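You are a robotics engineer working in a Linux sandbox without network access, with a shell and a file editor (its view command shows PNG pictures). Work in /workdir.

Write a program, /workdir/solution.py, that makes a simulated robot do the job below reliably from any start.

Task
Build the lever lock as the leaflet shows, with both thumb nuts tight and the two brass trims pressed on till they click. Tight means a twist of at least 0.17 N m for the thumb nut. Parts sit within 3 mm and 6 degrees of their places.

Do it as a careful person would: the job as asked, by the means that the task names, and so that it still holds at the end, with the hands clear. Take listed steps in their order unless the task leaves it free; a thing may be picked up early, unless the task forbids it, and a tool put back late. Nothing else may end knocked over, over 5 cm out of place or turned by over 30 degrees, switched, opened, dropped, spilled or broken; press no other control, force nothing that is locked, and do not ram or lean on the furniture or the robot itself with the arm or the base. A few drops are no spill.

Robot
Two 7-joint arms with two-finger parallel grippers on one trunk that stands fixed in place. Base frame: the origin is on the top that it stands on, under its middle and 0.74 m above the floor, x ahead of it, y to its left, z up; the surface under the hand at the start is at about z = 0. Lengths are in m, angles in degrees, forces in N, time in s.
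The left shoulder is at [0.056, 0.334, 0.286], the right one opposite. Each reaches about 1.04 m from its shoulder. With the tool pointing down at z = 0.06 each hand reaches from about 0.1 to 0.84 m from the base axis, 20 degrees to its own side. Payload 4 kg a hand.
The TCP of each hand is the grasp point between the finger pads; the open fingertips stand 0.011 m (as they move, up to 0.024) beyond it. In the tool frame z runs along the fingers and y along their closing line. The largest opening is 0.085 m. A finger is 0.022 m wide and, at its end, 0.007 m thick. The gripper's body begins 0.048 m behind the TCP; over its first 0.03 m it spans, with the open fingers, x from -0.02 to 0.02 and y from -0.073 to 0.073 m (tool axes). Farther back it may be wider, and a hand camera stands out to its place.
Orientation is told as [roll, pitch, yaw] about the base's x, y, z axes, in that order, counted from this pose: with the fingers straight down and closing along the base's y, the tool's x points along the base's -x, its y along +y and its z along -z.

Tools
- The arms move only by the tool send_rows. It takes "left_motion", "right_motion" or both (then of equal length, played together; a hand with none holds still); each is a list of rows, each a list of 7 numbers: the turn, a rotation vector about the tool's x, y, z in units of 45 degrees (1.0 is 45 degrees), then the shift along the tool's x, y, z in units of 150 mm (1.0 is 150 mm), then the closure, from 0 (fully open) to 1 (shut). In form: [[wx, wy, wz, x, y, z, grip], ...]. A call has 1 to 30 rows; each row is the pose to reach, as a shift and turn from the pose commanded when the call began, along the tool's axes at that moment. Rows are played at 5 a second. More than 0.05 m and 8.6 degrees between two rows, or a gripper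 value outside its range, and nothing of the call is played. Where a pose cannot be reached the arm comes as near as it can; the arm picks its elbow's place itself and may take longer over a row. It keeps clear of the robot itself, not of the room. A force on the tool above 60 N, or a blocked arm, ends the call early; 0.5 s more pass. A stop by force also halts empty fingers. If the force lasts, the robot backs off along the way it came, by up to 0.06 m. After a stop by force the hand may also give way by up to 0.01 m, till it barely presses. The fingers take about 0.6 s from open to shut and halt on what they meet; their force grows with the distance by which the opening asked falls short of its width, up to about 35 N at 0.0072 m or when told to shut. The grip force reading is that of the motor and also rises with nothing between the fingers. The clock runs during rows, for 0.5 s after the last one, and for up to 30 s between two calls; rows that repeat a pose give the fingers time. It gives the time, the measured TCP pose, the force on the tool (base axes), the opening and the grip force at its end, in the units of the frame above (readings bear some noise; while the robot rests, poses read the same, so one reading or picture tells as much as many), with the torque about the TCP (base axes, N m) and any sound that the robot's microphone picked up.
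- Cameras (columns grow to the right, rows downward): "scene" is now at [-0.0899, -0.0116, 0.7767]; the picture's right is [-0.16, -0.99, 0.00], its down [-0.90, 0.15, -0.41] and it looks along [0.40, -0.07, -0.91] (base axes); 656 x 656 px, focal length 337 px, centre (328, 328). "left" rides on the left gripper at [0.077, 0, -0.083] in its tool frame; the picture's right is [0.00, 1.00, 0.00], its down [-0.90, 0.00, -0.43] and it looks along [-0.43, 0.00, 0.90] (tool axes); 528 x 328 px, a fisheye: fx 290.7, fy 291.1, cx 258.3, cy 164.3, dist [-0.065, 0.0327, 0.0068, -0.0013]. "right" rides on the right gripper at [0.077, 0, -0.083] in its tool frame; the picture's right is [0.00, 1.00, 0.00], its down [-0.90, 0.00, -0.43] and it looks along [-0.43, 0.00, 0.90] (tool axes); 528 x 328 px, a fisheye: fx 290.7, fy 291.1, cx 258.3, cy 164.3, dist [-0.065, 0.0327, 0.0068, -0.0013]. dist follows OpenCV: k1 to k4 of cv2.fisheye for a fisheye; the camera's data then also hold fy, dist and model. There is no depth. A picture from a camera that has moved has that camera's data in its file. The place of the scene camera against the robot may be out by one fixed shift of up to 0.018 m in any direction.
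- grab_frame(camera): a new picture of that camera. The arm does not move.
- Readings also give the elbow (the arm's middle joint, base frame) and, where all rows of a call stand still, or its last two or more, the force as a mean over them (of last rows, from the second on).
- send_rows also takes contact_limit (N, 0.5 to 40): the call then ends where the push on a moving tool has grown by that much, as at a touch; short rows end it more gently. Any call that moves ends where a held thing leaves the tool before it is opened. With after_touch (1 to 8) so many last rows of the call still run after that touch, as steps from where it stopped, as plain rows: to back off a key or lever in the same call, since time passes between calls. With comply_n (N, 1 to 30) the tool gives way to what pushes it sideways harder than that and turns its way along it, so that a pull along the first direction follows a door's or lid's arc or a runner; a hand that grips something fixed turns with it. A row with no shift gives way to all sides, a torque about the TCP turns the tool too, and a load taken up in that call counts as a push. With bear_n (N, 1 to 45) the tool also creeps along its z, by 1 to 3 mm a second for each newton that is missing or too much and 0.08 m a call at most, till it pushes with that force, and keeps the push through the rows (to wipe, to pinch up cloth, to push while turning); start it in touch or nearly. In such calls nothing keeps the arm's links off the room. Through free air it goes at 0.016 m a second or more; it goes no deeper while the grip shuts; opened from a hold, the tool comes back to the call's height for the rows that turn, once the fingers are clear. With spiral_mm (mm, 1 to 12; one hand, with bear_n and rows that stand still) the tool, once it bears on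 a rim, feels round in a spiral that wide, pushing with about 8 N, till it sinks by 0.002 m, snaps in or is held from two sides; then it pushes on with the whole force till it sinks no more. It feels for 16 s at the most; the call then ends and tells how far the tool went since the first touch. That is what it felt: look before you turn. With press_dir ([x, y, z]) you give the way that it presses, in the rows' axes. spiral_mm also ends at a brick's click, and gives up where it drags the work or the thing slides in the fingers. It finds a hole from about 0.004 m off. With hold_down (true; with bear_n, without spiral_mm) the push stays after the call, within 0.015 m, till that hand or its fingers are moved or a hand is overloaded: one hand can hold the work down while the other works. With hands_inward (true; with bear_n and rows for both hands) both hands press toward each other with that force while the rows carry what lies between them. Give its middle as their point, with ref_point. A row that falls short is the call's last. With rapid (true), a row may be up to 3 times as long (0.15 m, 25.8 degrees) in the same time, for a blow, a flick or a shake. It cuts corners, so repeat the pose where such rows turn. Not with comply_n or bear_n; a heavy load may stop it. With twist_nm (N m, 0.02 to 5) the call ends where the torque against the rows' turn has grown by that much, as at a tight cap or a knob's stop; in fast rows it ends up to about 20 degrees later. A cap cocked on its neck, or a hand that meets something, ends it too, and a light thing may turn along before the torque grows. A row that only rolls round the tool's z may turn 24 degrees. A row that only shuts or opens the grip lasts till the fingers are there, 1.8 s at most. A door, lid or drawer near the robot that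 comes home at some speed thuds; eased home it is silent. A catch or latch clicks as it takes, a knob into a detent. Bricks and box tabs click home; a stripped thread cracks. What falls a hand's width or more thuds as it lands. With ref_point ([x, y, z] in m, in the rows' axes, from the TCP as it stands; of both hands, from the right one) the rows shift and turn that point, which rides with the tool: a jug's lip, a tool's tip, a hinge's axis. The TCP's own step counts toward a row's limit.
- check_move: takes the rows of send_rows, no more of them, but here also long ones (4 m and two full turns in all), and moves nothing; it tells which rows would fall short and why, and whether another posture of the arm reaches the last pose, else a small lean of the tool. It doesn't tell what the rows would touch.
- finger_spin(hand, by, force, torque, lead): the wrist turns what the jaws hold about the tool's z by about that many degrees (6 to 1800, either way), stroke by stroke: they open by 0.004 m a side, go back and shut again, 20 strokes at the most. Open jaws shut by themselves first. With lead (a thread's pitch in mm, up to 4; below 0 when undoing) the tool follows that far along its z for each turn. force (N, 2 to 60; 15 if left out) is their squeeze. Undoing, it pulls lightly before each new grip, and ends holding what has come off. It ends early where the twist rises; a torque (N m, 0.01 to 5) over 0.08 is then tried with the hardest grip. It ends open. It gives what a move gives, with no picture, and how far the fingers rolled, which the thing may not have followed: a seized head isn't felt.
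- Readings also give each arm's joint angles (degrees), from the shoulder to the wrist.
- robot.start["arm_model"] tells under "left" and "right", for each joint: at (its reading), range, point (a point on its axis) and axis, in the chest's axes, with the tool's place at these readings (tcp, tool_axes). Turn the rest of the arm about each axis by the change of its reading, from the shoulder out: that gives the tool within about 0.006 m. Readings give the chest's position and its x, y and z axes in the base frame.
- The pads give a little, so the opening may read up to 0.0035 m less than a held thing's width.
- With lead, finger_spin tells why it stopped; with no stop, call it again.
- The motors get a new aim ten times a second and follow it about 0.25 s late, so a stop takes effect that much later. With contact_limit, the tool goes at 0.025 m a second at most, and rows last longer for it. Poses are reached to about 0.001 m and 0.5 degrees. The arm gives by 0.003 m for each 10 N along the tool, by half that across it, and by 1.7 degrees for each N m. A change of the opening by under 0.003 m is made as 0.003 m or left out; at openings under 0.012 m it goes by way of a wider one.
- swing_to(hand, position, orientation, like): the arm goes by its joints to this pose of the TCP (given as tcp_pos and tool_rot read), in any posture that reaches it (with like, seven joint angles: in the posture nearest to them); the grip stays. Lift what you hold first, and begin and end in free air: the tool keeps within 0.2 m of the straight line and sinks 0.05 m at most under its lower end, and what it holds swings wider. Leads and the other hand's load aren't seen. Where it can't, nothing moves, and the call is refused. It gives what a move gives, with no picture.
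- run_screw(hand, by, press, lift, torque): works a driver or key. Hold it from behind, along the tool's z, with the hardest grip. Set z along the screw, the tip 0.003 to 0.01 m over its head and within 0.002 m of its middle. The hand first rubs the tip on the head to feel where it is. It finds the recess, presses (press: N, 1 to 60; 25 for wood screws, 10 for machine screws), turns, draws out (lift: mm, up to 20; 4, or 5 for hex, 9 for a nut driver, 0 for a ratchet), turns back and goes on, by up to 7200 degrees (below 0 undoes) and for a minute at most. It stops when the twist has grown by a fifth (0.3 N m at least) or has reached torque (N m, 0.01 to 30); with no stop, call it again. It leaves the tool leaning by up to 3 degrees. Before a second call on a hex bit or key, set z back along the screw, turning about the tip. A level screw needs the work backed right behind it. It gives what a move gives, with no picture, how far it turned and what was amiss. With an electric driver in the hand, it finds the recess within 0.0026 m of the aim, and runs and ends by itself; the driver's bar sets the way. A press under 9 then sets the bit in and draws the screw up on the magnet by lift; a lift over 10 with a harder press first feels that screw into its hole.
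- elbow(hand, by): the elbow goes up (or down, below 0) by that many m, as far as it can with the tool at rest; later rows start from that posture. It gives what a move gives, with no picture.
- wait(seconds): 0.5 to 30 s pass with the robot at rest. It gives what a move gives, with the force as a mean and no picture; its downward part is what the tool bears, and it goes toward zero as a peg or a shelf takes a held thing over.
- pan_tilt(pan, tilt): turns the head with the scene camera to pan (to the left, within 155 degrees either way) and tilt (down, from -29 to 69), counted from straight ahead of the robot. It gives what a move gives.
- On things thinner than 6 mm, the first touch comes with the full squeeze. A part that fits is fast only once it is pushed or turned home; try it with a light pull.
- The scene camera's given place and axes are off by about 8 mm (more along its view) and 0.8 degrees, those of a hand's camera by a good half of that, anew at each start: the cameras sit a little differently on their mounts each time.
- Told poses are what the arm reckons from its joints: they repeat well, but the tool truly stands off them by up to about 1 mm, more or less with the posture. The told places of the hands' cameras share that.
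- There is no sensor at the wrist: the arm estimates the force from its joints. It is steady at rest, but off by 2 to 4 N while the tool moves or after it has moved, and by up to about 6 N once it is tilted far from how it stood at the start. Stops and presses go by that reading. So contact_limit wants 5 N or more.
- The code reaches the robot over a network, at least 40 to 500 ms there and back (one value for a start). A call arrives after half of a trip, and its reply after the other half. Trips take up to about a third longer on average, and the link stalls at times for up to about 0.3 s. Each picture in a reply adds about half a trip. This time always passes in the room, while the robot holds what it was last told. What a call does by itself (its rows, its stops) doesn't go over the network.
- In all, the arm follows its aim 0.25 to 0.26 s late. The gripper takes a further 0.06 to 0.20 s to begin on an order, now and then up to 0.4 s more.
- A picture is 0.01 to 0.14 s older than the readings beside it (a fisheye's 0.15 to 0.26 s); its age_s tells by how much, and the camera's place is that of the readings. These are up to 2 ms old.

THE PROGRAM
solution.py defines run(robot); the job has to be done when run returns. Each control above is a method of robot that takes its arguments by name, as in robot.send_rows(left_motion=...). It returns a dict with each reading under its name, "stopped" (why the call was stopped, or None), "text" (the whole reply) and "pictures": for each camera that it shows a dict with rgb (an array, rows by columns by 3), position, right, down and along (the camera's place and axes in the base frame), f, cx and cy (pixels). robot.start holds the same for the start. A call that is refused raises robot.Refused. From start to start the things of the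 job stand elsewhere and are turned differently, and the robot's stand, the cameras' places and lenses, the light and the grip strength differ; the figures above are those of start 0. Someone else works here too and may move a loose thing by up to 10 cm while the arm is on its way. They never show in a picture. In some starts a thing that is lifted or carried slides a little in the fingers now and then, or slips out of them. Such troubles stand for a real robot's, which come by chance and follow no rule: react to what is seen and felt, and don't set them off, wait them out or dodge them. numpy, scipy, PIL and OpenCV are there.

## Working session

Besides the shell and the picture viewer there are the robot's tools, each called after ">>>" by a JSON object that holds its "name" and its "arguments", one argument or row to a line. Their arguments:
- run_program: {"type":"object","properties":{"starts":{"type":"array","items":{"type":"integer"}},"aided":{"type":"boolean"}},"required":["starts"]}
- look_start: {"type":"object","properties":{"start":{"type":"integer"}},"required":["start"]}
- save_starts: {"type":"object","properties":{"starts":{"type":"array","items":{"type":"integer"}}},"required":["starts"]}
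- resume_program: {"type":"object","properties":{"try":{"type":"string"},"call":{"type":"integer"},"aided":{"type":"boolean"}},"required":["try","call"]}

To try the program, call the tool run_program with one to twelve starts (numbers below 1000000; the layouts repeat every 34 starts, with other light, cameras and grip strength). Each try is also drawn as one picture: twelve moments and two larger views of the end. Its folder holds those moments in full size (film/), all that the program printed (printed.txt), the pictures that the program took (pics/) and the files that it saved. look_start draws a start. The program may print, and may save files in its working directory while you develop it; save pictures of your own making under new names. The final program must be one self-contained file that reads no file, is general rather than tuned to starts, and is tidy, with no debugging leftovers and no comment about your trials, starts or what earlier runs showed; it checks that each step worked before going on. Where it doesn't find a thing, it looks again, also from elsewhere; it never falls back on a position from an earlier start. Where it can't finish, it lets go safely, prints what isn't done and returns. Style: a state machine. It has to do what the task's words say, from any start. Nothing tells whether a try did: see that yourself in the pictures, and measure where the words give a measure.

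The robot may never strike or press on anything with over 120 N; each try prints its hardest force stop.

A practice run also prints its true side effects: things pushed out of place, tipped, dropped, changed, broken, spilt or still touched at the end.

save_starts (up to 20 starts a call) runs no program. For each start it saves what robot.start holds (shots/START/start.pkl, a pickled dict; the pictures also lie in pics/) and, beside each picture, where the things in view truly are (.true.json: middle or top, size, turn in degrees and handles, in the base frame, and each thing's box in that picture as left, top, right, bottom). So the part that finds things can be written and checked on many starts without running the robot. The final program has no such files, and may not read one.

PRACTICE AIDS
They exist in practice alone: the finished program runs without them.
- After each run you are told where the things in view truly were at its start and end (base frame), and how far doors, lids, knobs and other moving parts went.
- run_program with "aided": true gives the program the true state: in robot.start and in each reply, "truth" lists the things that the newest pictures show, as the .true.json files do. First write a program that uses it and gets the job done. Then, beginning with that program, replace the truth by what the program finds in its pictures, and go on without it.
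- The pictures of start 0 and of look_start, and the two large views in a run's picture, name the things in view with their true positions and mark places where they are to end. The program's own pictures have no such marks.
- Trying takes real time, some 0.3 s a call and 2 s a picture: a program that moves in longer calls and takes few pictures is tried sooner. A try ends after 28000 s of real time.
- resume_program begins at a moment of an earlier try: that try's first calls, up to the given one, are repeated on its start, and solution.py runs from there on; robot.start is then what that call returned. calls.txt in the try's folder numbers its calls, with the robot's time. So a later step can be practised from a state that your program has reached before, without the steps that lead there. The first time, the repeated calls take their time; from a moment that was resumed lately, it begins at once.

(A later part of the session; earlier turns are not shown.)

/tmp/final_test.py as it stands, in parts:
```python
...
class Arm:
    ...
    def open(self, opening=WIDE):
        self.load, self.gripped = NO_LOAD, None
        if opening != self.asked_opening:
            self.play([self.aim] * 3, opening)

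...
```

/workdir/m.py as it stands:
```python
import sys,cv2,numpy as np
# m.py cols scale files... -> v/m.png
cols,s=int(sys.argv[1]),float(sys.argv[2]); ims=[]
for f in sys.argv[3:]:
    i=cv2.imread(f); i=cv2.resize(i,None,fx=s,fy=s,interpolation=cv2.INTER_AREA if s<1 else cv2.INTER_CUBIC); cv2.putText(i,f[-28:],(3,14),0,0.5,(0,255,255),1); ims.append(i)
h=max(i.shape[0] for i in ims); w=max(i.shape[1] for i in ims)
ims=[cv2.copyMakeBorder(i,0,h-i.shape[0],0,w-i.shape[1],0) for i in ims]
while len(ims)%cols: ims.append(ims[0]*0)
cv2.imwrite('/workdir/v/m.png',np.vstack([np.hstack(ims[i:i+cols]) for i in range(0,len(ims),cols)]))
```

```bash
cd /workdir && cat src/25_parts.py; cat dev/pk.py; ls runs/035_start454 | head -50
```

```text
# ----------------------------------------------------------------------------------------------
# The kit's parts, each in axes of its own with z up as it sits in the lock
# ----------------------------------------------------------------------------------------------

UPRIGHT, OVER = [np.eye(4)], [turn(x=180)]
ON_SIDE, ON_END = [turn(x=90), turn(x=-90)], [turn(y=90), turn(y=-90)]

# A point that the pads must cover, how far past it they may reach, their closing direction (None for along z)
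# and the part's width there.
Grip = collections.namedtuple("Grip", "point depth yaw width cost", defaults=[0.0])


class Kind:
    """A kind of part.

    `twins` are the turns that leave the part looking the same. `rests` are its attitudes on the bench, the usual
    one first; after a fall it may lie on any of its `sides`, and may then be taken by the `rescue` grips too.
    `drop` is how far over its seat it is let go, where the fingers cannot follow it down; if it meets something
    more than `slack` above that, it has not gone in. It comes down from at least `entry` above, and on a slant
    from `berth` along the case's x, to pass what stands close by its seat."""

    def __init__(self, name, colour, shape, grips=(), rescue=(), turns=1, flip=None,
                 rests=UPRIGHT, sides=OVER + ON_SIDE + ON_END, drop=0.0, slack=1.5, entry=4.0, berth=0.0):
        self.name, self.colour, self.shape, self.grips, self.rescue = name, colour, shape, grips, rescue
        self.turns, self.drop, self.slack, self.entry, self.berth = turns, drop, slack, entry, berth
        self.middle = (shape.points.min(0) + shape.points.max(0)) / 2
        self.radius = float(length(shape.points - self.middle).max())
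        self.twins = [turn(z=360 / turns * k) for k in range(turns)]
        if flip:
            self.twins += [self.turned(*flip) @ twin for twin in self.twins]
        self.rests, self.sides = [self.resting(attitude) for attitude in rests], []
        for side in (*rests, *sides):
            if all((old @ twin)[2, :3] @ side[2, :3] < 0.9 for old in self.sides for twin in self.twins):
                self.sides.append(side)

    def turned(self, x=0.0, y=0.0, z=0.0):
        """The turn by this rotation vector round the part's middle."""
        return shift(*self.middle) @ turn(x, y, z) @ shift(*-self.middle)

    def resting(self, attitude):
        """The pose in this attitude with the middle over the origin and the lowest point at z = 0."""
        x, y, _ = apply(attitude, self.middle)
        return shift(-x, -y, -apply(attitude, self.shape.points)[:, 2].min()) @ attitude

    def tilt(self, pose):
        """How far the part in this pose leans from upright."""
        return min(tilt_of(pose @ twin) for twin in self.twins)


def lever(name, notch, gate):
    outline = np.r_[[(-50.9, 12.9), (-50.9, -12.9), (-25, -12.9), (-19, notch), (-9, notch), (-3.5, -12.9), (0, -12.9)],
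                    arc(0, 0, 12, -70, 70), [(0, 12.9)]]
    window = [(-40, -4.3), (-32, -4.3), (-32, gate - 2), (-25, gate - 2), (-25, -4.3), (-17, -4.3),
              (-17, 4.3), (-25, 4.3), (-25, gate + 2), (-32, gate + 2), (-32, 4.3), (-40, 4.3)]
    shape = Shape(prism(outline, 0, LEVER), disc(0, 0, 3.95, 0, LEVER, hole=True), prism(window, 0, LEVER, hole=True))
    edges = (-48, 90, 26, 1), (-36, 90, 26, 0.5), (-26, 90, 26, 0.3), (-1, 90, 26, 1), (-19.5, 0, 63, 2)
    rescue = [*(Grip((x, 0, z), 7, *edge) for x, *edge in edges for z in (0, LEVER)),
              *(Grip((x, y, 2), 8, None, LEVER, 1) for x, y in ((-46, 0), (7, 0), (-30, 8), (-30, -8), (-8, 8), (-8, -6)))]
    return Kind(f"{name} lever", name, shape, [Grip((-36, 0, LEVER), 7, 90, 26)], rescue,
                sides=OVER + ON_SIDE, drop=2.5, slack=1.2)


LEVER = 4.0
ROUND = 24
LEVERS = [lever("red", -11.2, 1.4), lever("blue", -8.1, -2.05), lever("yellow", -10.1, 0.4),
          lever("green", -11.8, 2.25), lever("purple", -8.8, -0.75)]
SPRING = Kind(
    "spring", "coil", Shape(disc(0, 0, 6.4, -16, 16), pose=shift(z=6.4) @ turn(y=90)),
    [Grip((x, 0, 6.4), 5.6, 90, 12.8, abs(x) / 8) for x in (0, 2, -2, 10, -10)] + [Grip((0, 0, 6.4), 5.4, 0, 32, 3)],
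    turns=2, sides=ON_END, drop=3, slack=2.5, berth=-5)
LATCH = Kind(
    "latch bolt", "brass",
    Shape(prism([(-63.4, 9.9), (-51.1, -9.9), (-30.4, -9.9), (-30.4, 9.9)], 0, 17.9),
          block(-30.4, 53.9, -3.9, 3.9, 0, 15.8), block(53.9, 61.9, -17.7, 9.8, 0, 15.8)),
    [Grip((x, 0, 15.8), 13.8, 90, 8, abs(x + 4) / 20) for x in (-6, 8, 22)] + [Grip((-40, 0, 17.9), 15, 90, 19.8, 4)],
    [Grip((x, 0, 8), 7, yaw, width, abs(x + 4) / 20) for x in (-16, -4, 12, 28, 40) for yaw, width in ((90, 8), (None, 15.8))],
    sides=OVER + ON_SIDE, slack=2.6)
SNIB = Kind(
    "snib", "orange",
    Shape(block(-16.8, -2.7, -8.9, 8.9, 0, 20), block(-2.7, 2.7, -5, 5, 0, 20), block(2.7, 11.1, -10.8, 10.8, 0, 20)),
    [Grip((-2.85, 0, 20), 16, 0, 28), Grip((6, 0, 20), 16, 90, 21.6, 3)],
    [Grip((-2.85, 0, 10), 7, 0, 28), Grip((6, 0, 10), 7, 90, 21.6), Grip((-11, 0, 10), 5, 90, 17.8, 1),
     Grip((-2.85, 0, 10), 7, None, 20)], flip=(180, 0, 0), slack=6)
FOLLOWER = Kind(
    "follower", "black",
    Shape(disc(0, 0, 10.9, 0, 22), block(-4.5, 4.5, -4.5, 4.5, 0, 22, hole=True),
          prism(apply(turn(z=114), np.c_[rectangle(10.3, 31, -3.45, 3.45), np.zeros(4)])[:, :2], 6.4, 16.2)),
    [Grip((0, 0, 22), 16, yaw, 21.8, abs(yaw - 24) / 40) for yaw in (24, 4, 44, -16, 64)],
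    [*(Grip((0, 0, 11), 7, yaw, 21.8) for yaw in (24, -16, 64)), Grip((0, 0, 11), 7, None, 22, 1),
     *(Grip((0, 0, z), 4, yaw, 21.8, 1) for z in (1.5, 20.5) for yaw in (92, 114, 136))])
DEAD_BOLT = Kind(
    "dead bolt", "steel",
    Shape(block(-87, -54, -13.9, 13.9, 0, 17.6), block(-54, 12.2, -12, 12, 0, 3.8), disc(0, 0, 3.85, 0, 3.8, hole=True),
          block(-37.9, -33.2, -2.8, 2.8, 3.8, 24.8)),
    [Grip((x, 0, 17.6), 14.6, 90, 28, cost) for x, cost in ((-56, 0), (-70, 1), (-85, 2))]
    + [Grip((-35.5, 0, 24.8), 12, yaw, 5, 4) for yaw in (0, 90)],
    [Grip((x, 0, 9), 7, yaw, width) for x in (-62, -78) for yaw, width in ((90, 28), (None, 17.6))],
    sides=OVER + ON_SIDE, slack=6)
SLEEVE = Kind(
    "sleeve", "white", Shape(*ring(0, 0, 3.5, 7.15, 0, 24.7)),
    [Grip((0, 0, 24.7), 16.7, 90, 14.3), Grip((0, 0, 16), 5, 90, 14.3, 1.5)], [Grip((0, 0, 12.3), 5, None, 24.7, 2)],
    turns=ROUND, flip=(180, 0, 0), rests=UPRIGHT + ON_END[:1], drop=10, slack=4)
BARREL = Kind(
    "key barrel", "brass",
    Shape(prism(np.r_[arc(0, 0, 8.9, -75.4, 255.4), arc(0, 0, 4, 235.8, -55.8)], 0, 22)),
    [Grip((0, 0, 22), 16, yaw, 17.8, abs(yaw) / 40) for yaw in (0, 20, -20, 40, -40)],
    [*(Grip((0, 0, 14), 6, yaw, 17.8) for yaw in range(0, 180, 20)), Grip((0, 0, 11), 6, None, 22, 2)], flip=(0, 180, 0))
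HANDLE = block(-36, 5.2, 5.2, 19, PLATE, 16.5)
COVER = Kind(
    "clear plate", None,
    Shape(block(-79.4, 79.4, -59.4, 59.4, 0, PLATE), block(-76.4, 76.4, -56.4, 56.4, PLATE - 0.01, PLATE, hole=True),
          HANDLE, *ring(*SPINDLE, 17.4, 19.7, PLATE, 4.5),
          prism(arc(-22, -38.1, 14.5, radius_y=19.55), PLATE, 4.5),
          prism(arc(-22, -38.1, 12.55, radius_y=17.6), PLATE, 4.5, hole=True),
          disc(*SPINDLE, 6.85, PLATE - 0.01, PLATE, hole=True),
          *(disc(x, y, 3.46, PLATE - 0.01, PLATE, hole=True) for x, y in STUDS), spacing=2, opaque=Shape(HANDLE)),
    [Grip((-6, 12.1, 16.5), 11.5, 90, 13.8), Grip((-15.4, 12.1, 16.5), 11.5, 0, 41.2, 2)],
    sides=(), slack=3.5, entry=STUD_TOP - RIM)
NUT = Kind(
    "thumb nut", "brass", Shape(disc(0, 0, 7, 0, 3), disc(0, 0, 11.6, 3, 13), disc(0, 0, 3.2, 0, 13, hole=True)),
    [Grip((0, 0, 13), 10.5, 90, 23.4)], [Grip((0, 0, 8), 6, 90, 23.4), Grip((0, 0, 6.5), 6, None, 13, 1)],
    turns=ROUND, slack=9)
ROUND_TRIM = Kind(
    "round trim", "brass", Shape(*ring(0, 0, 6.8, 16.4, 0, 7.7)),
    [Grip((0, 0, 7.7), 6.7, 90, 33)], [Grip((0, 0, 3.8), 5, 90, 33), Grip((10, 0, 3.8), 6, None, 7.7, 1)],
    turns=ROUND, sides=ON_SIDE, slack=5.5)
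OVAL_TRIM = Kind(
    "oval trim", "brass",
    Shape(prism(arc(0, -4.05, 12, radius_y=17), 0, 7.7), prism(keyhole(4.45, 2.8, 13.9), 0, 7.7, hole=True)),
    [Grip((0, -4.05, 7.7), 6.7, 0, 24), Grip((0, -4.05, 7.7), 6.7, 90, 34, 3)],
    [Grip((0, -4.05, 3.8), 5, yaw, width, 1) for yaw, width in ((0, 24), (90, 34), (None, 7.7))], sides=ON_END, slack=5.5)
KEY = Kind(
    "key", None,
    Shape(prism(arc(0, 59.1, 15.8, radius_y=12.7), -2.4, 2.4), prism(arc(0, 61.7, 8, radius_y=5.7), -2.4, 2.4, hole=True),
          rod(3.4, 0, 46.6), prism([(-3.4, 4.6), (-3.4, 18.6), (-12.3, 18.6), (-12.3, 14.5), (-10.3, 14), (-10.3, 12),
                                    (-13.3, 11.5), (-13.3, 9), (-11.5, 8.5), (-11.5, 4.6)], -1.6, 1.6),
          pose=turn(z=90) @ turn(x=90)),
    [Grip((0, 0, 54), 6, 0, 4.8), *(Grip((x, 0, 59.1), 5, 90, 31.6, 3 + abs(x) / 2) for x in (0, 2.4, -2.4))],
    [Grip((x, 0, z), 5.6, 90, 6.8, (34 - z) / 10) for x in (3.4, -3.4) for z in (31, 34)]
    + [Grip((x, 0, 11), 3.8, 90, 16.7, 2) for x in (1.6, -1.6)],
    rests=ON_END, sides=(), slack=4)
KNOB_SPINDLE = Shape(block(-3.5, 3.5, -3.5, 3.5, 0, 34.6), spacing=0.6)
KNOB_HEAD = Shape(lathe(0, 0, [(10, 34.6), (10, 37.5), (6.3, 39), (6.3, 46.8), (13.5, 49.8), (17.2, 53.8), (18.1, 58.8),
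                               (17, 63.8), (14, 66.8), (9, 68)]))
KNOB = Kind(
    "knob", "white", Shape(*KNOB_SPINDLE.solids, *KNOB_HEAD.solids),
    [Grip((0, 0, 58.8), 8.8, yaw, 36, abs(yaw - 45) / 60) for yaw in range(0, 90, 15)] + [Grip((0, 0, 22), 5, 90, 7, 2)],
    turns=4, rests=[np.eye(4), turn(y=76), turn(y=180)], sides=(), slack=4)

TRIMS = [OVAL_TRIM, ROUND_TRIM]
FELT = [NUT, KEY]
# Turned over in this way, a lever differs only by its notch and gate, and the follower by its square hole.
TURNED_OVER = {**{kind: kind.turned(x=180) for kind in LEVERS}, FOLLOWER: shift(z=22) @ turn(z=2 * 114) @ turn(x=180)}
PITCH = 1.0
TIGHT = 0.2
KNOB_PLAY = 13

BOARD = 8.0
LEVER_BOARD = Kind(
    "lever board", None,
    Shape(block(-137, 137, -50, 50, 0, BOARD),
          *(block(x - 28, x + 28, y - 8, y + 8, BOARD, 16) for x, y in ((-94, -28), (0, -28), (94, -28), (-94, 28), (0, 28))),
          *(disc(x, y, 1.8, BOARD, 14) for x in (82, 106) for y in (20, 36)), spacing=4))
KEY_BOARD = Kind(
    "key board", None,
    Shape(block(-30, 91, -83, 28, 0, BOARD), block(-14, 14, -17.5, 14.5, BOARD, 33),
          block(47, 75, -14, 14, BOARD, 33), block(57, 65, -4, 4, BOARD, 33, hole=True),
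          disc(0, -61, 2.8, BOARD, 18), disc(61, -61, 2.8, BOARD, 18), spacing=2.5))
BOARDS = [LEVER_BOARD, KEY_BOARD]
KEY_STAND = shift(0, 1, BOARD)


# ----------------------------------------------------------------------------------------------
# The leaflet: the parts in their order, with their places in the case's axes
# ----------------------------------------------------------------------------------------------

LID = RIM + PLATE
STEPS = [
    (SPRING, planar(50.3, 35, FLOOR)),
    (LATCH, planar(-32, 35, FLOOR)),
    (SNIB, planar(78, -32, FLOOR)),
    (FOLLOWER, planar(*SPINDLE, FLOOR)),
    (DEAD_BOLT, planar(*PIVOT, FLOOR)),
    *((kind, planar(*PIVOT, FLOOR + 3.8 + LEVER * layer)) for layer, kind in enumerate(LEVERS)),
    *((SLEEVE, planar(*stud, FLOOR)) for stud in STUDS),
    (BARREL, planar(*KEYHOLE, FLOOR)),
    (COVER, planar(0, 0, RIM)),
    *((NUT, planar(*stud, LID)) for stud in STUDS),
    (OVAL_TRIM, planar(*KEYHOLE, LID)),
    (ROUND_TRIM, planar(*SPINDLE, LID)),
    (KEY, planar(*KEYHOLE, FLOOR)),
    (KNOB, planar(*SPINDLE, FLOOR + 3)),
]
"""tools + loaders for the harness' pickles"""
exec(open('/workdir/dev/tools.py').read())
_n,_s=note,show
exec(open('/workdir/dev/r_dev.py').read())
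note,show=_n,_s
_G['robot']=object()
def rundir(r): return sorted(glob.glob(f'/workdir/runs/{r}*'))[-1]
def pic(r,n):
    f=glob.glob(f'{rundir(r)}/p{n:03d}_*.pkl')[0]; p=_load(f); p.name=os.path.basename(f)[:-4]; return p
def states(r):
    """call number -> (job, state name, calls, pics)"""
    out=[]
    for f in glob.glob(f'{rundir(r)}/st/*.pkl'): out.append((float(f[:-4].split('_')[-1]),f))
    return [f for _,f in sorted(out)]
def state_at(r,t):
    return _load(min(states(r),key=lambda f:abs(float(f[:-4].split('_')[-1])-t)))
def raw(p,s=2,box=None):
    return overlay(p,[],s=s,box=box or [0,0,528,328])
aims.txt
calls.txt
film
film.png
log.txt
o007_align.jpg
o008_inspect.jpg
o010_align.jpg
o011_inspect.jpg
o013_align.jpg
o014_inspect.jpg
o016_align.jpg
o017_align.jpg
o018_inspect.jpg
o021_examine.jpg
o022_approach.jpg
o023_align.jpg
o024_inspect.jpg
o026_align.jpg
o027_inspect.jpg
o029_align.jpg
o030_inspect.jpg
o032_align.jpg
o033_inspect.jpg
o035_align.jpg
o036_inspect.jpg
o038_align.jpg
o039_inspect.jpg
o041_align.jpg
o042_inspect.jpg
o044_align.jpg
o045_inspect.jpg
o048_align.jpg
o049_inspect.jpg
o051_align.jpg
o052_inspect.jpg
o054_align.jpg
o057_examine.jpg
o058_approach.jpg
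o060_examine.jpg
o071_examine.jpg
o072_approach.jpg
o074_examine.jpg
o075_approach.jpg
o076_align.jpg
o078_align.jpg
o079_inspect.jpg
o081_align.jpg
o082_inspect.jpg
o084_align.jpg
```

```bash
cd /workdir && python m.py 2 1 runs/035_start454/o016_align.jpg runs/035_start454/o017_align.jpg runs/035_start454/o018_inspect.jpg runs/035_start454/o023_align.jpg runs/035_start454/o024_inspect.jpg runs/035_start454/o026_align.jpg; python -c "
from PIL import Image; print(Image.open('/workdir/v/m.png').size)"
```

```text
(3168, 2952)
```

View /workdir/v/m.png

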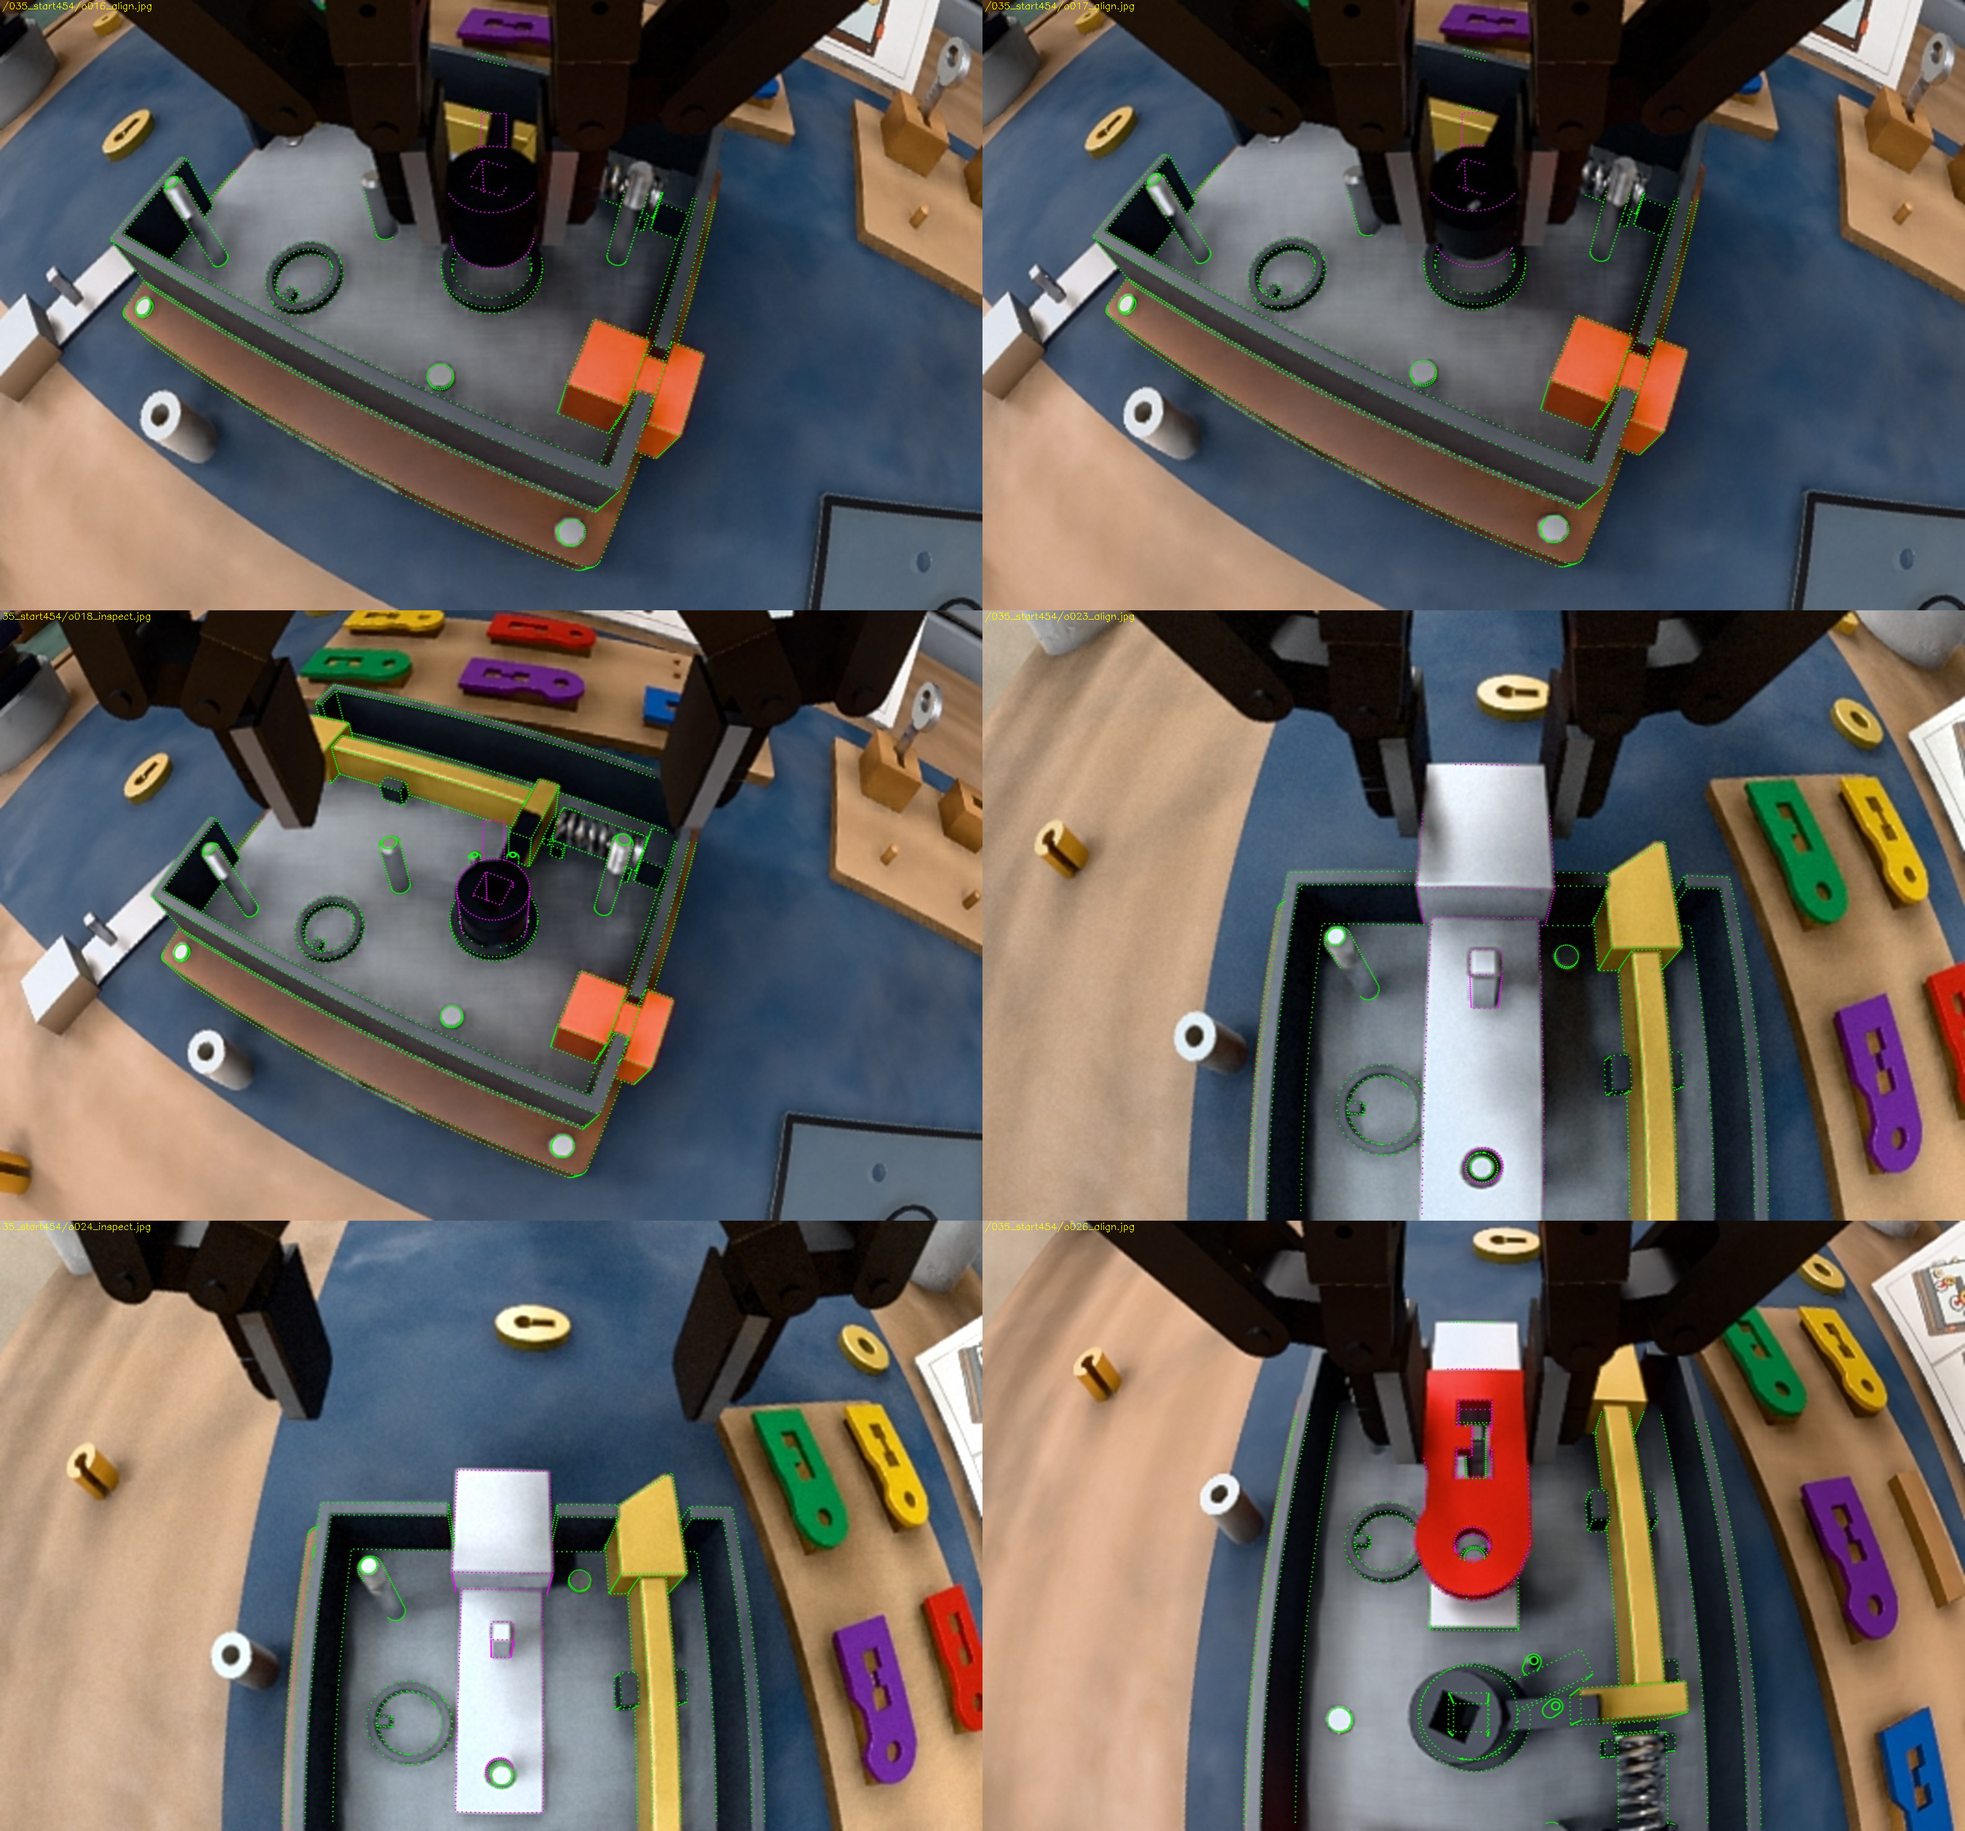

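```bash
cd /workdir && cat src/30_pictures.py; cat dev/r_dev.py
```

```text
# ----------------------------------------------------------------------------------------------
# Pictures, and fitting shapes to their edges
# ----------------------------------------------------------------------------------------------

GAMMA = 2.2

# For each colour: the hue's middle and half-width, where saturation and brightness fade in and out,
# and the contrast with its surroundings that a thing of this colour shows.
COLOURS = {
    "brass": (57, 23, (0.04, 0.09, 2, 3), (25, 50, 300, 301), 0.22),
    "orange": (11, 11, (0.25, 0.38, 2, 3), (70, 110, 300, 301), 0.3),
    "red": (1, 12, (0.5, 0.65, 2, 3), (50, 80, 300, 301), 0.1),
    "blue": (212, 14, (0.55, 0.72, 2, 3), (70, 100, 300, 301), 0.1),
    "yellow": (47, 11, (0.1, 0.55, 2, 3), (70, 110, 300, 301), 0.1),
    "green": (145, 22, (0.4, 0.6, 2, 3), (45, 70, 300, 301), 0.1),
    "purple": (280, 25, (0.3, 0.5, 2, 3), (45, 70, 300, 301), 0.1),
    "white": (0, 360, (-1, 0, 0.2, 0.33), (70, 110, 300, 301), 0.25),
    "steel": (0, 360, (-1, 0, 0.2, 0.36), (40, 70, 300, 301), 0.25),
    "black": (0, 360, (-1, 0, 2, 3), (-1, 0, 85, 135), 0.3),
    "coil": (0, 360, (-1, 0, 0.25, 0.42), (40, 70, 300, 301), 0.18),
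}


class Picture:
    """One frame with its camera; `pose` is the camera's place as far as it is known."""

    def __init__(self, data, camera, tool=None, opening=WIDE):
        self.camera, self.tool, self.opening = camera, tool, opening
        self.fingers = [] if tool is None else [(FINGER, pose) for pose in finger_poses(tool, opening)]
        self.rgb = np.asarray(data["rgb"])
        self.image = self.rgb.astype(np.float32)
        self.focal = np.array([data["f"], data.get("fy", data["f"])], float)
        self.centre = np.array([data["cx"], data["cy"]], float)
        self.fisheye = np.array(data["dist"], float) if data.get("model") == "fisheye" else None
        axes = np.array([data["right"], data["down"], data["along"]], float).T
        self.told = shift(*np.array(data["position"], float) * 1000)
        self.told[:3, :3] = Rotation.from_matrix(axes).as_matrix()
        self.pose = self.told.copy()
        self.balls, self.tints = NO_LOAD, {}

    @property
    def eye(self):
        return self.pose[:3, 3]

    @property
    def grain(self):
        """How many mm of the bench under the camera a pixel spans."""
        return self.eye[2] / self.focal[0]

    def _bend(self, angle):
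        k, square = self.fisheye, angle * angle
        return 1 + square * (k[0] + square * (k[1] + square * (k[2] + square * k[3])))

    def pixels(self, local):
        """Pixels of points given in the camera's axes."""
        if self.fisheye is None:
            return local[..., :2] / np.maximum(local[..., 2:], 1e-3) * self.focal + self.centre
        off = length(local[..., :2]) + 1e-9
        angle = np.minimum(np.arctan2(off, local[..., 2]), 1.5)
        return local[..., :2] * (angle * self._bend(angle) / off)[..., None] * self.focal + self.centre

    def project(self, points):
        return self.pixels(apply(inverse(self.pose), points))

    def inside(self, pixels, border=2):
        size = np.array(self.rgb.shape[1::-1])
        return np.all((pixels >= border) & (pixels <= size - 1 - border), -1)

    def sample(self, pixels):
        flat = pixels.reshape(-1, pixels.shape[-2], 2).astype(np.float32)
        colours = cv2.remap(self.image, flat, None, cv2.INTER_LINEAR, borderMode=cv2.BORDER_REPLICATE)
        return colours.reshape(*pixels.shape[:-1], 3)

    def visible(self, shape, pose, others=()):
        """Indices of the shape's edge points in plain sight, and which of them are outlines."""
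        index, outline = shape.visible(apply(inverse(pose), self.eye))
        shown = self.shows(apply(pose, shape.points[index]), others)
        return index[shown], outline[shown]

    def shows(self, points, others=()):
        """Which points are in the picture and hidden neither by the fingers nor by the other shapes."""
        shown = self.inside(self.project(points), 3)
        shown[shown] = ~hidden_by((*self.fingers, *others), points[shown], self.eye)
        return shown

    def normals(self, points, tangents):
        pixels = self.project(points)
        along = unit(self.project(points + 0.1 * tangents) - pixels)
        return pixels, np.c_[along[:, 1], -along[:, 0]]

    def edges_near(self, pixels, normals, reach):
        """For each pixel, the signed distance to the likeliest edge across it, and its strength."""
        half = int(2 * (2 * reach + 1.5))
        steps = np.arange(-half, half + 1) / 2
        line = pixels[:, None] + normals[:, None] * steps[:, None]
        side = np.c_[-normals[:, 1], normals[:, 0]][:, None]
        colours = (self.sample(line) + self.sample(line + side) + self.sample(line - side)) / 3
        light = 255 * (colours / 255) ** GAMMA
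        slope = light[:, 2:] - light[:, :-2] + 0.5 * np.pad(light[:, 4:] - light[:, :-4], ((0, 0), (1, 1), (0, 0)))
        strength = length(slope) / 2
        before, here, after = strength[:, :-2], strength[:, 1:-1], strength[:, 2:]
        level = colours[:, 2:-2].max(2) + 10
        plain = here * np.sqrt(128 / (level + 20)) / (GAMMA * (level / 255) ** (GAMMA - 1))
        steps = steps[2:-2]
        worth = np.where((here >= before) & (here > after), plain, 0) * np.exp(-0.5 * (steps / reach) ** 2)
        pick = np.arange(len(pixels)), worth.argmax(1)
        a, b, c = before[pick], here[pick], after[pick]
        offset = steps[pick[1]] + 0.25 * (a - c) / np.minimum(a - 2 * b + c, -1e-6)
        return offset, np.where(worth[pick] > 0, plain[pick], 0)

    def edge_field(self):
        """Each pixel's edge direction as a doubled angle, of length 0 (flat) to 1 (a clear edge)."""
        smooth = cv2.GaussianBlur(self.image, (0, 0), 0.6)
        gx, gy = (cv2.Sobel(smooth, cv2.CV_32F, *order, scale=0.125) for order in ((1, 0), (0, 1)))
        xx, yy, xy = (gx * gx).sum(2), (gy * gy).sum(2), (gx * gy).sum(2)
        faint = 0.3 * (smooth.max(2) + 30)
        return np.dstack([xx - yy, 2 * xy]) / (xx + yy + faint)[..., None]

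    def tint(self, colour):
        """For each pixel, from 0 to 1, how well it fits a small thing of this colour."""
        if colour and colour not in self.tints:
            image = self._wires[0] if colour == "coil" else self._smooth
            hue, saturation, value = cv2.split(cv2.cvtColor(image, cv2.COLOR_RGB2HSV))
            middle, width, vivid, bright, stands_out = COLOURS[colour]
            wood = hue[(hue > 15) & (hue < 38) & (saturation > 0.25)]
            if colour == "brass":
                middle += (np.median(wood) if len(wood) > 0.03 * hue.size else 25) - 29
            tint = np.clip(0.5 + (width - np.abs(wrap(hue - middle))) / 5, 0, 1)
            tint *= np.interp(saturation, vivid, (0, 1, 1, 0)) * np.interp(value, bright, (0, 1, 1, 0))
            contrast = np.interp((self._blackness if colour == "black" else self._contrast) / stands_out, (0.5, 1), (0, 1))
            if colour == "coil":
                contrast = np.maximum(self._wires[1], np.interp(self.grain, (0.7, 1), (0, 0.7)) * contrast)
            self.tints[colour] = (tint * contrast).astype(np.float32)
        return self.tints.get(colour)

    def _smooth(self):
        return cv2.GaussianBlur(self.image, (0, 0), 0.7)

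    def _contrast(self):
        """How much each pixel differs from the most similar ground near it."""
        ground = np.log(cv2.medianBlur(self.rgb, 2 * min(int(38 / self.grain), 70) + 1) + np.float32(15))
        own, reach = np.log(self._smooth + 15), int(14 / self.grain)
        return np.min([length(own - np.roll(ground, step, (0, 1))) for step in itertools.product((-reach, reach), repeat=2)], 0)

    def _blackness(self):
        """How much darker and greyer each pixel is than the ground near it."""
        light = self._smooth.mean(2) + 15
        chroma = np.ptp(cv2.GaussianBlur(self.image, (0, 0), 1.0), axis=2) / (self._smooth.max(2) + 15)
        ground_light, ground_chroma = (cv2.resize(percentile_filter(layer[::8, ::8], rank, min(int(11 / self.grain), 20)), light.shape[::-1])
                                       for layer, rank in ((light, 25), (chroma, 40)))
        return 0.7 * np.maximum(np.log(ground_light / light), 0) + 1.5 * np.maximum(ground_chroma - chroma, 0)

    def _wires(self):
        """The colour of fine bright lines, and from 0 to 1 how clearly they alternate with dark ones."""
        reach = int(2.2 / self.grain + 0.9)
        kernel = cv2.getStructuringElement(cv2.MORPH_ELLIPSE, (2 * reach + 1, 2 * reach + 1))
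        bright, dark = (cv2.morphologyEx(self.image, way, kernel) for way in (cv2.MORPH_CLOSE, cv2.MORPH_OPEN))
        above, below = (cv2.GaussianBlur(a.mean(2), (0, 0), 0.6 * reach) for a in (bright - self.image, self.image - dark))
        return bright, np.interp(np.minimum(above, below) / (self.image.mean(2) + 60), (0.018, 0.035), (0, 1))

    def levelled(self, grain):
        """The picture as a coarser camera at the same place would take it looking straight down."""
        half = 160
        level = Picture({"rgb": np.zeros((2 * half, 2 * half, 3), np.uint8), "f": self.eye[2] / grain, "cx": half, "cy": half,
                         "right": (1, 0, 0), "down": (0, -1, 0), "along": -UP, "position": self.eye / 1000}, self.camera)
        pixels = self.project(level.on_plane(np.dstack(np.mgrid[:2 * half, :2 * half][::-1]).astype(float), 0))
        level.image = self.sample(pixels)
        level.edge_field *= self.inside(pixels, 4)[..., None]
        return level

    def silhouette(self, shape, pose, corner=(0, 0), size=None):
        """A mask of the shape, in the whole picture or in a window of it."""
        mask = np.zeros(self.rgb.shape[:2] if size is None else size[::-1], np.uint8)
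        for rings, hole in shape.solids:
            rings = np.round((self.project(apply(pose @ inverse(shape.drawn), rings)) - corner) * 16).astype(np.int32)
            if hole:
                cv2.fillPoly(mask, [rings[-1]], 0, shift=4)
                continue
            ahead = np.roll(rings, -1, 1)
            for polygon in (*rings, *np.stack([rings[:-1], ahead[:-1], ahead[1:], rings[1:]], 2).reshape(-1, 4, 2)):
                cv2.fillPoly(mask, [polygon], 1, shift=4)
        return mask

    def on_plane(self, pixels, z):
        """Where the rays through these pixels meet the level plane at height z."""
        rays = np.concatenate([(pixels - self.centre) / self.focal, np.ones_like(pixels[..., :1])], -1)
        if self.fisheye is not None:
            angle = bent = length(rays[..., :2]) + 1e-9
            for _ in range(6):
                angle = bent / self._bend(angle)
            rays[..., 2] = bent / np.tan(angle)
        rays = rays @ self.pose[:3, :3].T
        return self.eye + rays * (z - self.eye[2]) / np.minimum(rays[..., 2:], -1e-3)


def edge_equations(picture, shape, pose, frame, index, reach):
    """Normal equations for the small motion, in `frame`, that lays the shape's edges on the picture's."""
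    points = apply(pose, shape.points[index])
    pixels, normals = picture.normals(points, shape.tangents[index] @ pose[:3, :3].T)
    offset, strength = picture.edges_near(pixels, normals, reach)
    weight = np.clip(strength / 15, 0, 1) ** 2 / (1 + (offset / (0.4 * reach)) ** 2) ** 2
    pull = np.sum((picture.project(points + 0.01 * frame[:3, :3].T[:, None]) - pixels) * normals, 2).T / 0.01
    slopes = np.c_[pull, np.radians(np.cross(apply(inverse(frame), points), pull))]
    weight *= min(1.0, 150 / len(index)) / (0.5 * reach) ** 2
    return slopes.T @ (slopes * weight[:, None]), slopes.T @ (weight * offset)


def fit(pictures, shape, pose, spread, frame=None, others=(), reaches=(3, 2, 1.4, 1, 1)):
    """Fits the pose to the pictures' edges; it may stray by about `spread` along and round the axes of `frame`."""
    frame = shift(*pose[:3, 3]) if frame is None else frame
    prior = np.diag(1 / np.maximum(spread, 1e-3) ** 2)
    held, total = inverse(frame) @ pose, np.zeros(6)
    for count, reach in enumerate(reaches):
        if count % 3 == 0:
            shown = [picture.visible(shape, pose, others)[0] for picture in pictures]
        matrix, pull = prior.copy(), -prior @ total
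        for picture, index in zip(pictures, shown):
            if len(index) > 5:
                more, harder = edge_equations(picture, shape, pose, frame @ shift(*total[:3]), index, reach)
                matrix, pull = matrix + more, pull + harder
        total += np.linalg.solve(matrix, pull)
        pose = frame @ nudge(total) @ held
    return pose


def agreement(picture, shape, pose, others=(), marked=None):
    """The share of the shape's visible edges, or of the marked ones, that the picture bears out; 0 if too few show."""
    index, outline = picture.visible(shape, pose, others)
    if marked is not None:
        index, outline = index[marked[index]], outline[marked[index]]
    if len(index) < 12:
        return 0.0
    pixels, normals = picture.normals(apply(pose, shape.points[index]), shape.tangents[index] @ pose[:3, :3].T)
    offset, strength = picture.edges_near(pixels, normals, 1.0)
    good = np.clip(strength / 12, 0, 1) * np.exp(-0.5 * (offset / 0.7) ** 2)
    return float(np.average(good, weights=np.where(outline, 1.0, 0.4)))


def doubled(normals):
    return np.c_[normals[:, 0] ** 2 - normals[:, 1] ** 2, 2 * normals[:, 0] * normals[:, 1]]


def match(picture, shape, poses, radius, tint=None):
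    """Slides the shape in each pose over the picture, by up to `radius` mm; gives scores and poses, best first.

    `tint` tells for each pixel, from 0 to 1, how well it fits the shape's colour."""
    layers = picture.edge_field if tint is None else np.dstack([picture.edge_field, tint])
    found = []
    for pose in poses:
        eye = apply(inverse(pose), picture.eye)
        index, outline = shape.visible(eye)
        pixels, normals = picture.normals(apply(pose, shape.points[index]), shape.tangents[index] @ pose[:3, :3].T)
        middle = apply(pose, shape.points.mean(0))
        scale = picture.focal[0] / length(middle - picture.eye)
        slide, rim = int(radius * scale) + 1, max(2, int(2.5 * scale))
        corner = np.floor(pixels.min(0)).astype(int) - rim - 1
        size = np.ceil(pixels.max(0)).astype(int) - corner + rim + 2
        if size.max() > 2 * layers.shape[1]:
            continue
        weights = np.where(outline, 1.0, 0.4)
        template = np.zeros((size[1], size[0], layers.shape[2]), np.float32)
        cells = np.round(pixels - corner).astype(int)
        np.add.at(template[..., :2], (cells[:, 1], cells[:, 0]), doubled(normals) * (weights / weights.sum())[:, None])
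        if tint is not None:
            body = picture.silhouette(shape, pose, corner, size)
            around = cv2.dilate(body, np.ones((2 * rim + 1, 2 * rim + 1), np.uint8)) - body
            template[..., 2] = 0.7 * body / body.sum() - 0.5 * around / around.sum()
        origin = np.float32([[1, 0, slide - corner[0]], [0, 1, slide - corner[1]]])
        window = cv2.warpAffine(layers, origin, tuple(map(int, size + 2 * slide)), flags=cv2.INTER_NEAREST)
        _, score, _, best = cv2.minMaxLoc(cv2.matchTemplate(window, template, cv2.TM_CCORR))
        moved = picture.on_plane(picture.project(middle) + best - slide, middle[2])
        found.append((score, shift(*(moved - middle)) @ pose))
    return sorted(found, key=lambda item: -item[0])


def slides(picture, shape, pose, frame):
    """The likeliest poses of a held thing that may have slid along the pads and turned between them."""
    index, outline = picture.visible(shape, pose)
    if len(index) < 12:
        return []
    index, outline = (column[::len(index) // 200 + 1] for column in (index, outline))
    steps = np.arange(-12, 13) * 0.75
    shifts = np.array(list(itertools.product(steps, [0], steps)))
    found = []
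    for angle in range(-24, 25, 3):
        turned = frame @ turn(y=angle) @ inverse(frame) @ pose
        points = apply(turned, shape.points[index])
        _, normals = picture.normals(points, shape.tangents[index] @ turned[:3, :3].T)
        pixels = picture.project(points + (shifts @ frame[:3, :3].T)[:, None]).astype(np.float32)
        field = cv2.remap(picture.edge_field, pixels, None, cv2.INTER_LINEAR)
        scores = np.average(np.sum(field * doubled(normals), 2), 1, np.where(outline, 1.0, 0.4))
        found.append((scores.max(), shift(*frame[:3, :3] @ shifts[scores.argmax()]) @ turned))
    return [pose for _, pose in sorted(found, key=lambda item: -item[0])[:3]]


def measure_mount(frames, guess=None):
    """The hand camera's place in the tool's axes, from frames that show the wide open pads; and the fit's worth."""
    pictures = [Picture(frame, "hand") for frame in frames]
    camera = DOWN @ CAMERA_MOUNT
    for picture in pictures:
        picture.pose = camera
    if guess is None:
        grid = itertools.product((-6, -2, 2, 6), (-6, -2, 2, 6), range(-15, 16, 2))
        starts = [tool for _, tool in match(pictures[0], PADS, [shift(*camera[:3, :3] @ p) @ DOWN for p in grid], 3)[:5]]
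    else:
        starts = [camera @ inverse(guess)]
    fits = []
    for tool in starts:
        roots = [(PAD_ROOTS, tool)]
        tool = fit(pictures, PADS, tool, [5, 5, 5, 1, 1, 1], others=roots, reaches=(3, 2, 2, 1.4, 1, 1, 1, 1, 1))
        fits.append((np.mean([agreement(picture, PADS, tool, roots) for picture in pictures]), tool))
    worth, tool = max(fits, key=lambda item: item[0])
    return inverse(tool) @ camera, worth


# ---- development harness ----
import pickle, glob, os, json, traceback
np.set_printoptions(precision=2,suppress=True,linewidth=200)
_G=dict(n=0,calls=0,pic=0,job=None,state='')
_KINDS={K.name:K for K in [s[0] for s in STEPS]+BOARDS}
def _fmt(a):
    if isinstance(a,(float,np.floating)): return '%.2f'%a
    if isinstance(a,np.ndarray): return '['+' '.join('%.2f'%x for x in a.ravel())+']'
    return str(a)
def note(*a):
    with open('log.txt','a') as f: f.write('%d %.0fs '%(_G['calls'],_G.get('t',0))+' '.join(map(_fmt,a))+'\n')
def show(pic,items,s=3):
    im=cv2.resize(np.ascontiguousarray(pic.rgb[:,:,::-1]),None,fx=s,fy=s,interpolation=cv2.INTER_CUBIC)
    for k,(sh,T) in enumerate(items):
        idx,_=pic.visible(sh,T,[o for o in items if o[0] is not sh])
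        for q in pic.project(apply(T,sh.points[idx]))*s+(s-1)/2:
            cv2.circle(im,tuple(np.round(q*16).astype(int)),9,[(0,255,0),(255,0,255),(0,0,255),(255,255,0)][k%4],-1,cv2.LINE_AA,4)
    cv2.imwrite('o%03d_%s.jpg'%(_G['pic'],_G['state']),cv2.rotate(im,cv2.ROTATE_180),[1,88])
class _P(pickle.Pickler):
    def persistent_id(self,o):
        if isinstance(o,Kind): return ('K',o.name)
        if o is _G['robot']: return ('R',)
        if isinstance(o,type) and globals().get(o.__name__) is o and o.__module__==Job.__module__: return ('T',o.__name__)
        if isinstance(o,Shape):
            for k,v in globals().items():
                if v is o: return ('T',k)
            for k,v in _KINDS.items():
                if v.shape is o: return ('S',k)
    def reducer_override(self,o):
        if isinstance(o,Picture):
            d={k:v for k,v in vars(o).items() if k in('camera','tool','opening','fingers','rgb','focal','centre','fisheye','told','pose','balls')}
            d['tints']={}
            return object.__new__,(Picture,),d
        return NotImplemented
class _U(pickle.Unpickler):
    def persistent_load(self,p):
        return _KINDS[p[1]] if p[0]=='K' else _G['robot'] if p[0]=='R' else _KINDS[p[1]].shape if p[0]=='S' else globals()[p[1]]
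Picture.image=functools.cached_property(lambda s:s.rgb.astype(np.float32)); Picture.image.__set_name__(Picture,'image')
def _dump(o,f):
    with open(f,'wb') as h: _P(h).dump(o)
def _load(f):
    with open(f,'rb') as h: return _U(h).load()
_call=Cell.call
def _logged(self,name,**k):
    try: r=_call(self,name,**k)
    except NoWay as e: note('REFUSED',name,e,{a:np.round(b,3).tolist() if a!='hand' else b for a,b in k.items() if 'motion' not in a}); raise
    finally: _G['calls']+=1
    _G['t']=r.get('time_s',_G.get('t',0)); _G['last']=r
    extra=[l for l in r.get('text','').split('\n') if not l.startswith(('left','right','time_s','chest','head pan','taken','stopped','strokes','fingers rolled'))]
    if r.get('stopped') and 'as much as was asked' not in r['stopped'] or extra: note('!!',name,r.get('stopped'),extra)
    with open('text.txt','a') as f: f.write('#%d %s %s\n%s\n'%(_G['calls'],name,{a:b for a,b in k.items() if 'motion' not in a},r.get('text','')))
    return r
Cell.call=_logged
_play=Arm.play
def _played(self,poses,*a,**k):
    r=_play(self,poses,*a,**k)
    with open('aims.txt','a') as f: f.write(json.dumps([_G['calls'],self.side,bool(r),poses[-1].tolist(),self.tool.tolist(),self.joints.tolist(),self.read('ft_force').tolist()])+'\n')
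    return r
Arm.play=_played
_look=Arm.look
def _saved(self):
    p=_look(self); _G['pic']+=1; _dump(p,'p%03d_%s.pkl'%(_G['pic'],_G['state'])); return p
Arm.look=_saved
def _key(r): return '%.4f_%.4f_%.1f'%(sum(r['left_tcp_pos']),sum(r['right_tcp_pos']),r['time_s'])
def _hook(job,state):
    _G['state']=state.__name__; _G['job']=job
    if _G.get('last') and job.bench:
        keep=job.cell.reading; job.cell.reading={k:v for k,v in keep.items() if k not in('pictures','truth')}
        os.makedirs('st',exist_ok=True); f='st/%s.pkl'%_key(keep)
        if not os.path.exists(f): _dump((job,state.__name__,_G['calls'],_G['pic']),f)
        job.cell.reading=keep
    note('>>',state.__name__,len(job.bench.fitted) if job.bench else '')
def _wrap(name):
    f=getattr(Job,name)
    @functools.wraps(f)
    def g(self,*a):
        if _G.get('depth'): return f(self,*a)
        _hook(self,g); t0=time.process_time(); _G['depth']=1
        try:
            if STOP(self,name): return None
            return f(self,*a)
        except (Trouble,Stuck) as e: note('TROUBLE',name,e); raise
        except Exception: note('EXCEPTION',traceback.format_exc()); raise
        finally:
            _G['depth']=0
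            if time.process_time()-t0>8: note('cpu',time.process_time()-t0)
    setattr(Job,name,g)
def STOP(job,name): return False
_run=run
def run(robot):
    _G['robot']=robot
    for n in STATES: _wrap(n)
    try:
        if robot.start['time_s']>0.5:
            num=lambda k:np.array(list(map(float,k.split('_'))))*(100,100,1)
            f=min(sorted(glob.glob('/workdir/runs/*_%s/st/*.pkl'%os.getcwd().split('_')[-1]),reverse=True),key=lambda f:round(length(num(os.path.basename(f)[:-4])-num(_key(robot.start))),1))
            note('key',_key(robot.start))
            job,name,_G['calls'],_G['pic']=_load(f); job.cell.reading=robot.start; note('resumed',f)
            job.run(RESUME(job,name))
        else: _run(robot)
    except Exception: note(traceback.format_exc()); print(traceback.format_exc()[-600:])
def RESUME(job,name): return getattr(job,name)
STATES='find_case survey seek examine accept note_slip pass_over choose approach grasp gauge carry align insert screw centre press release inspect note_done recover set_down give_up finish'.split()
```

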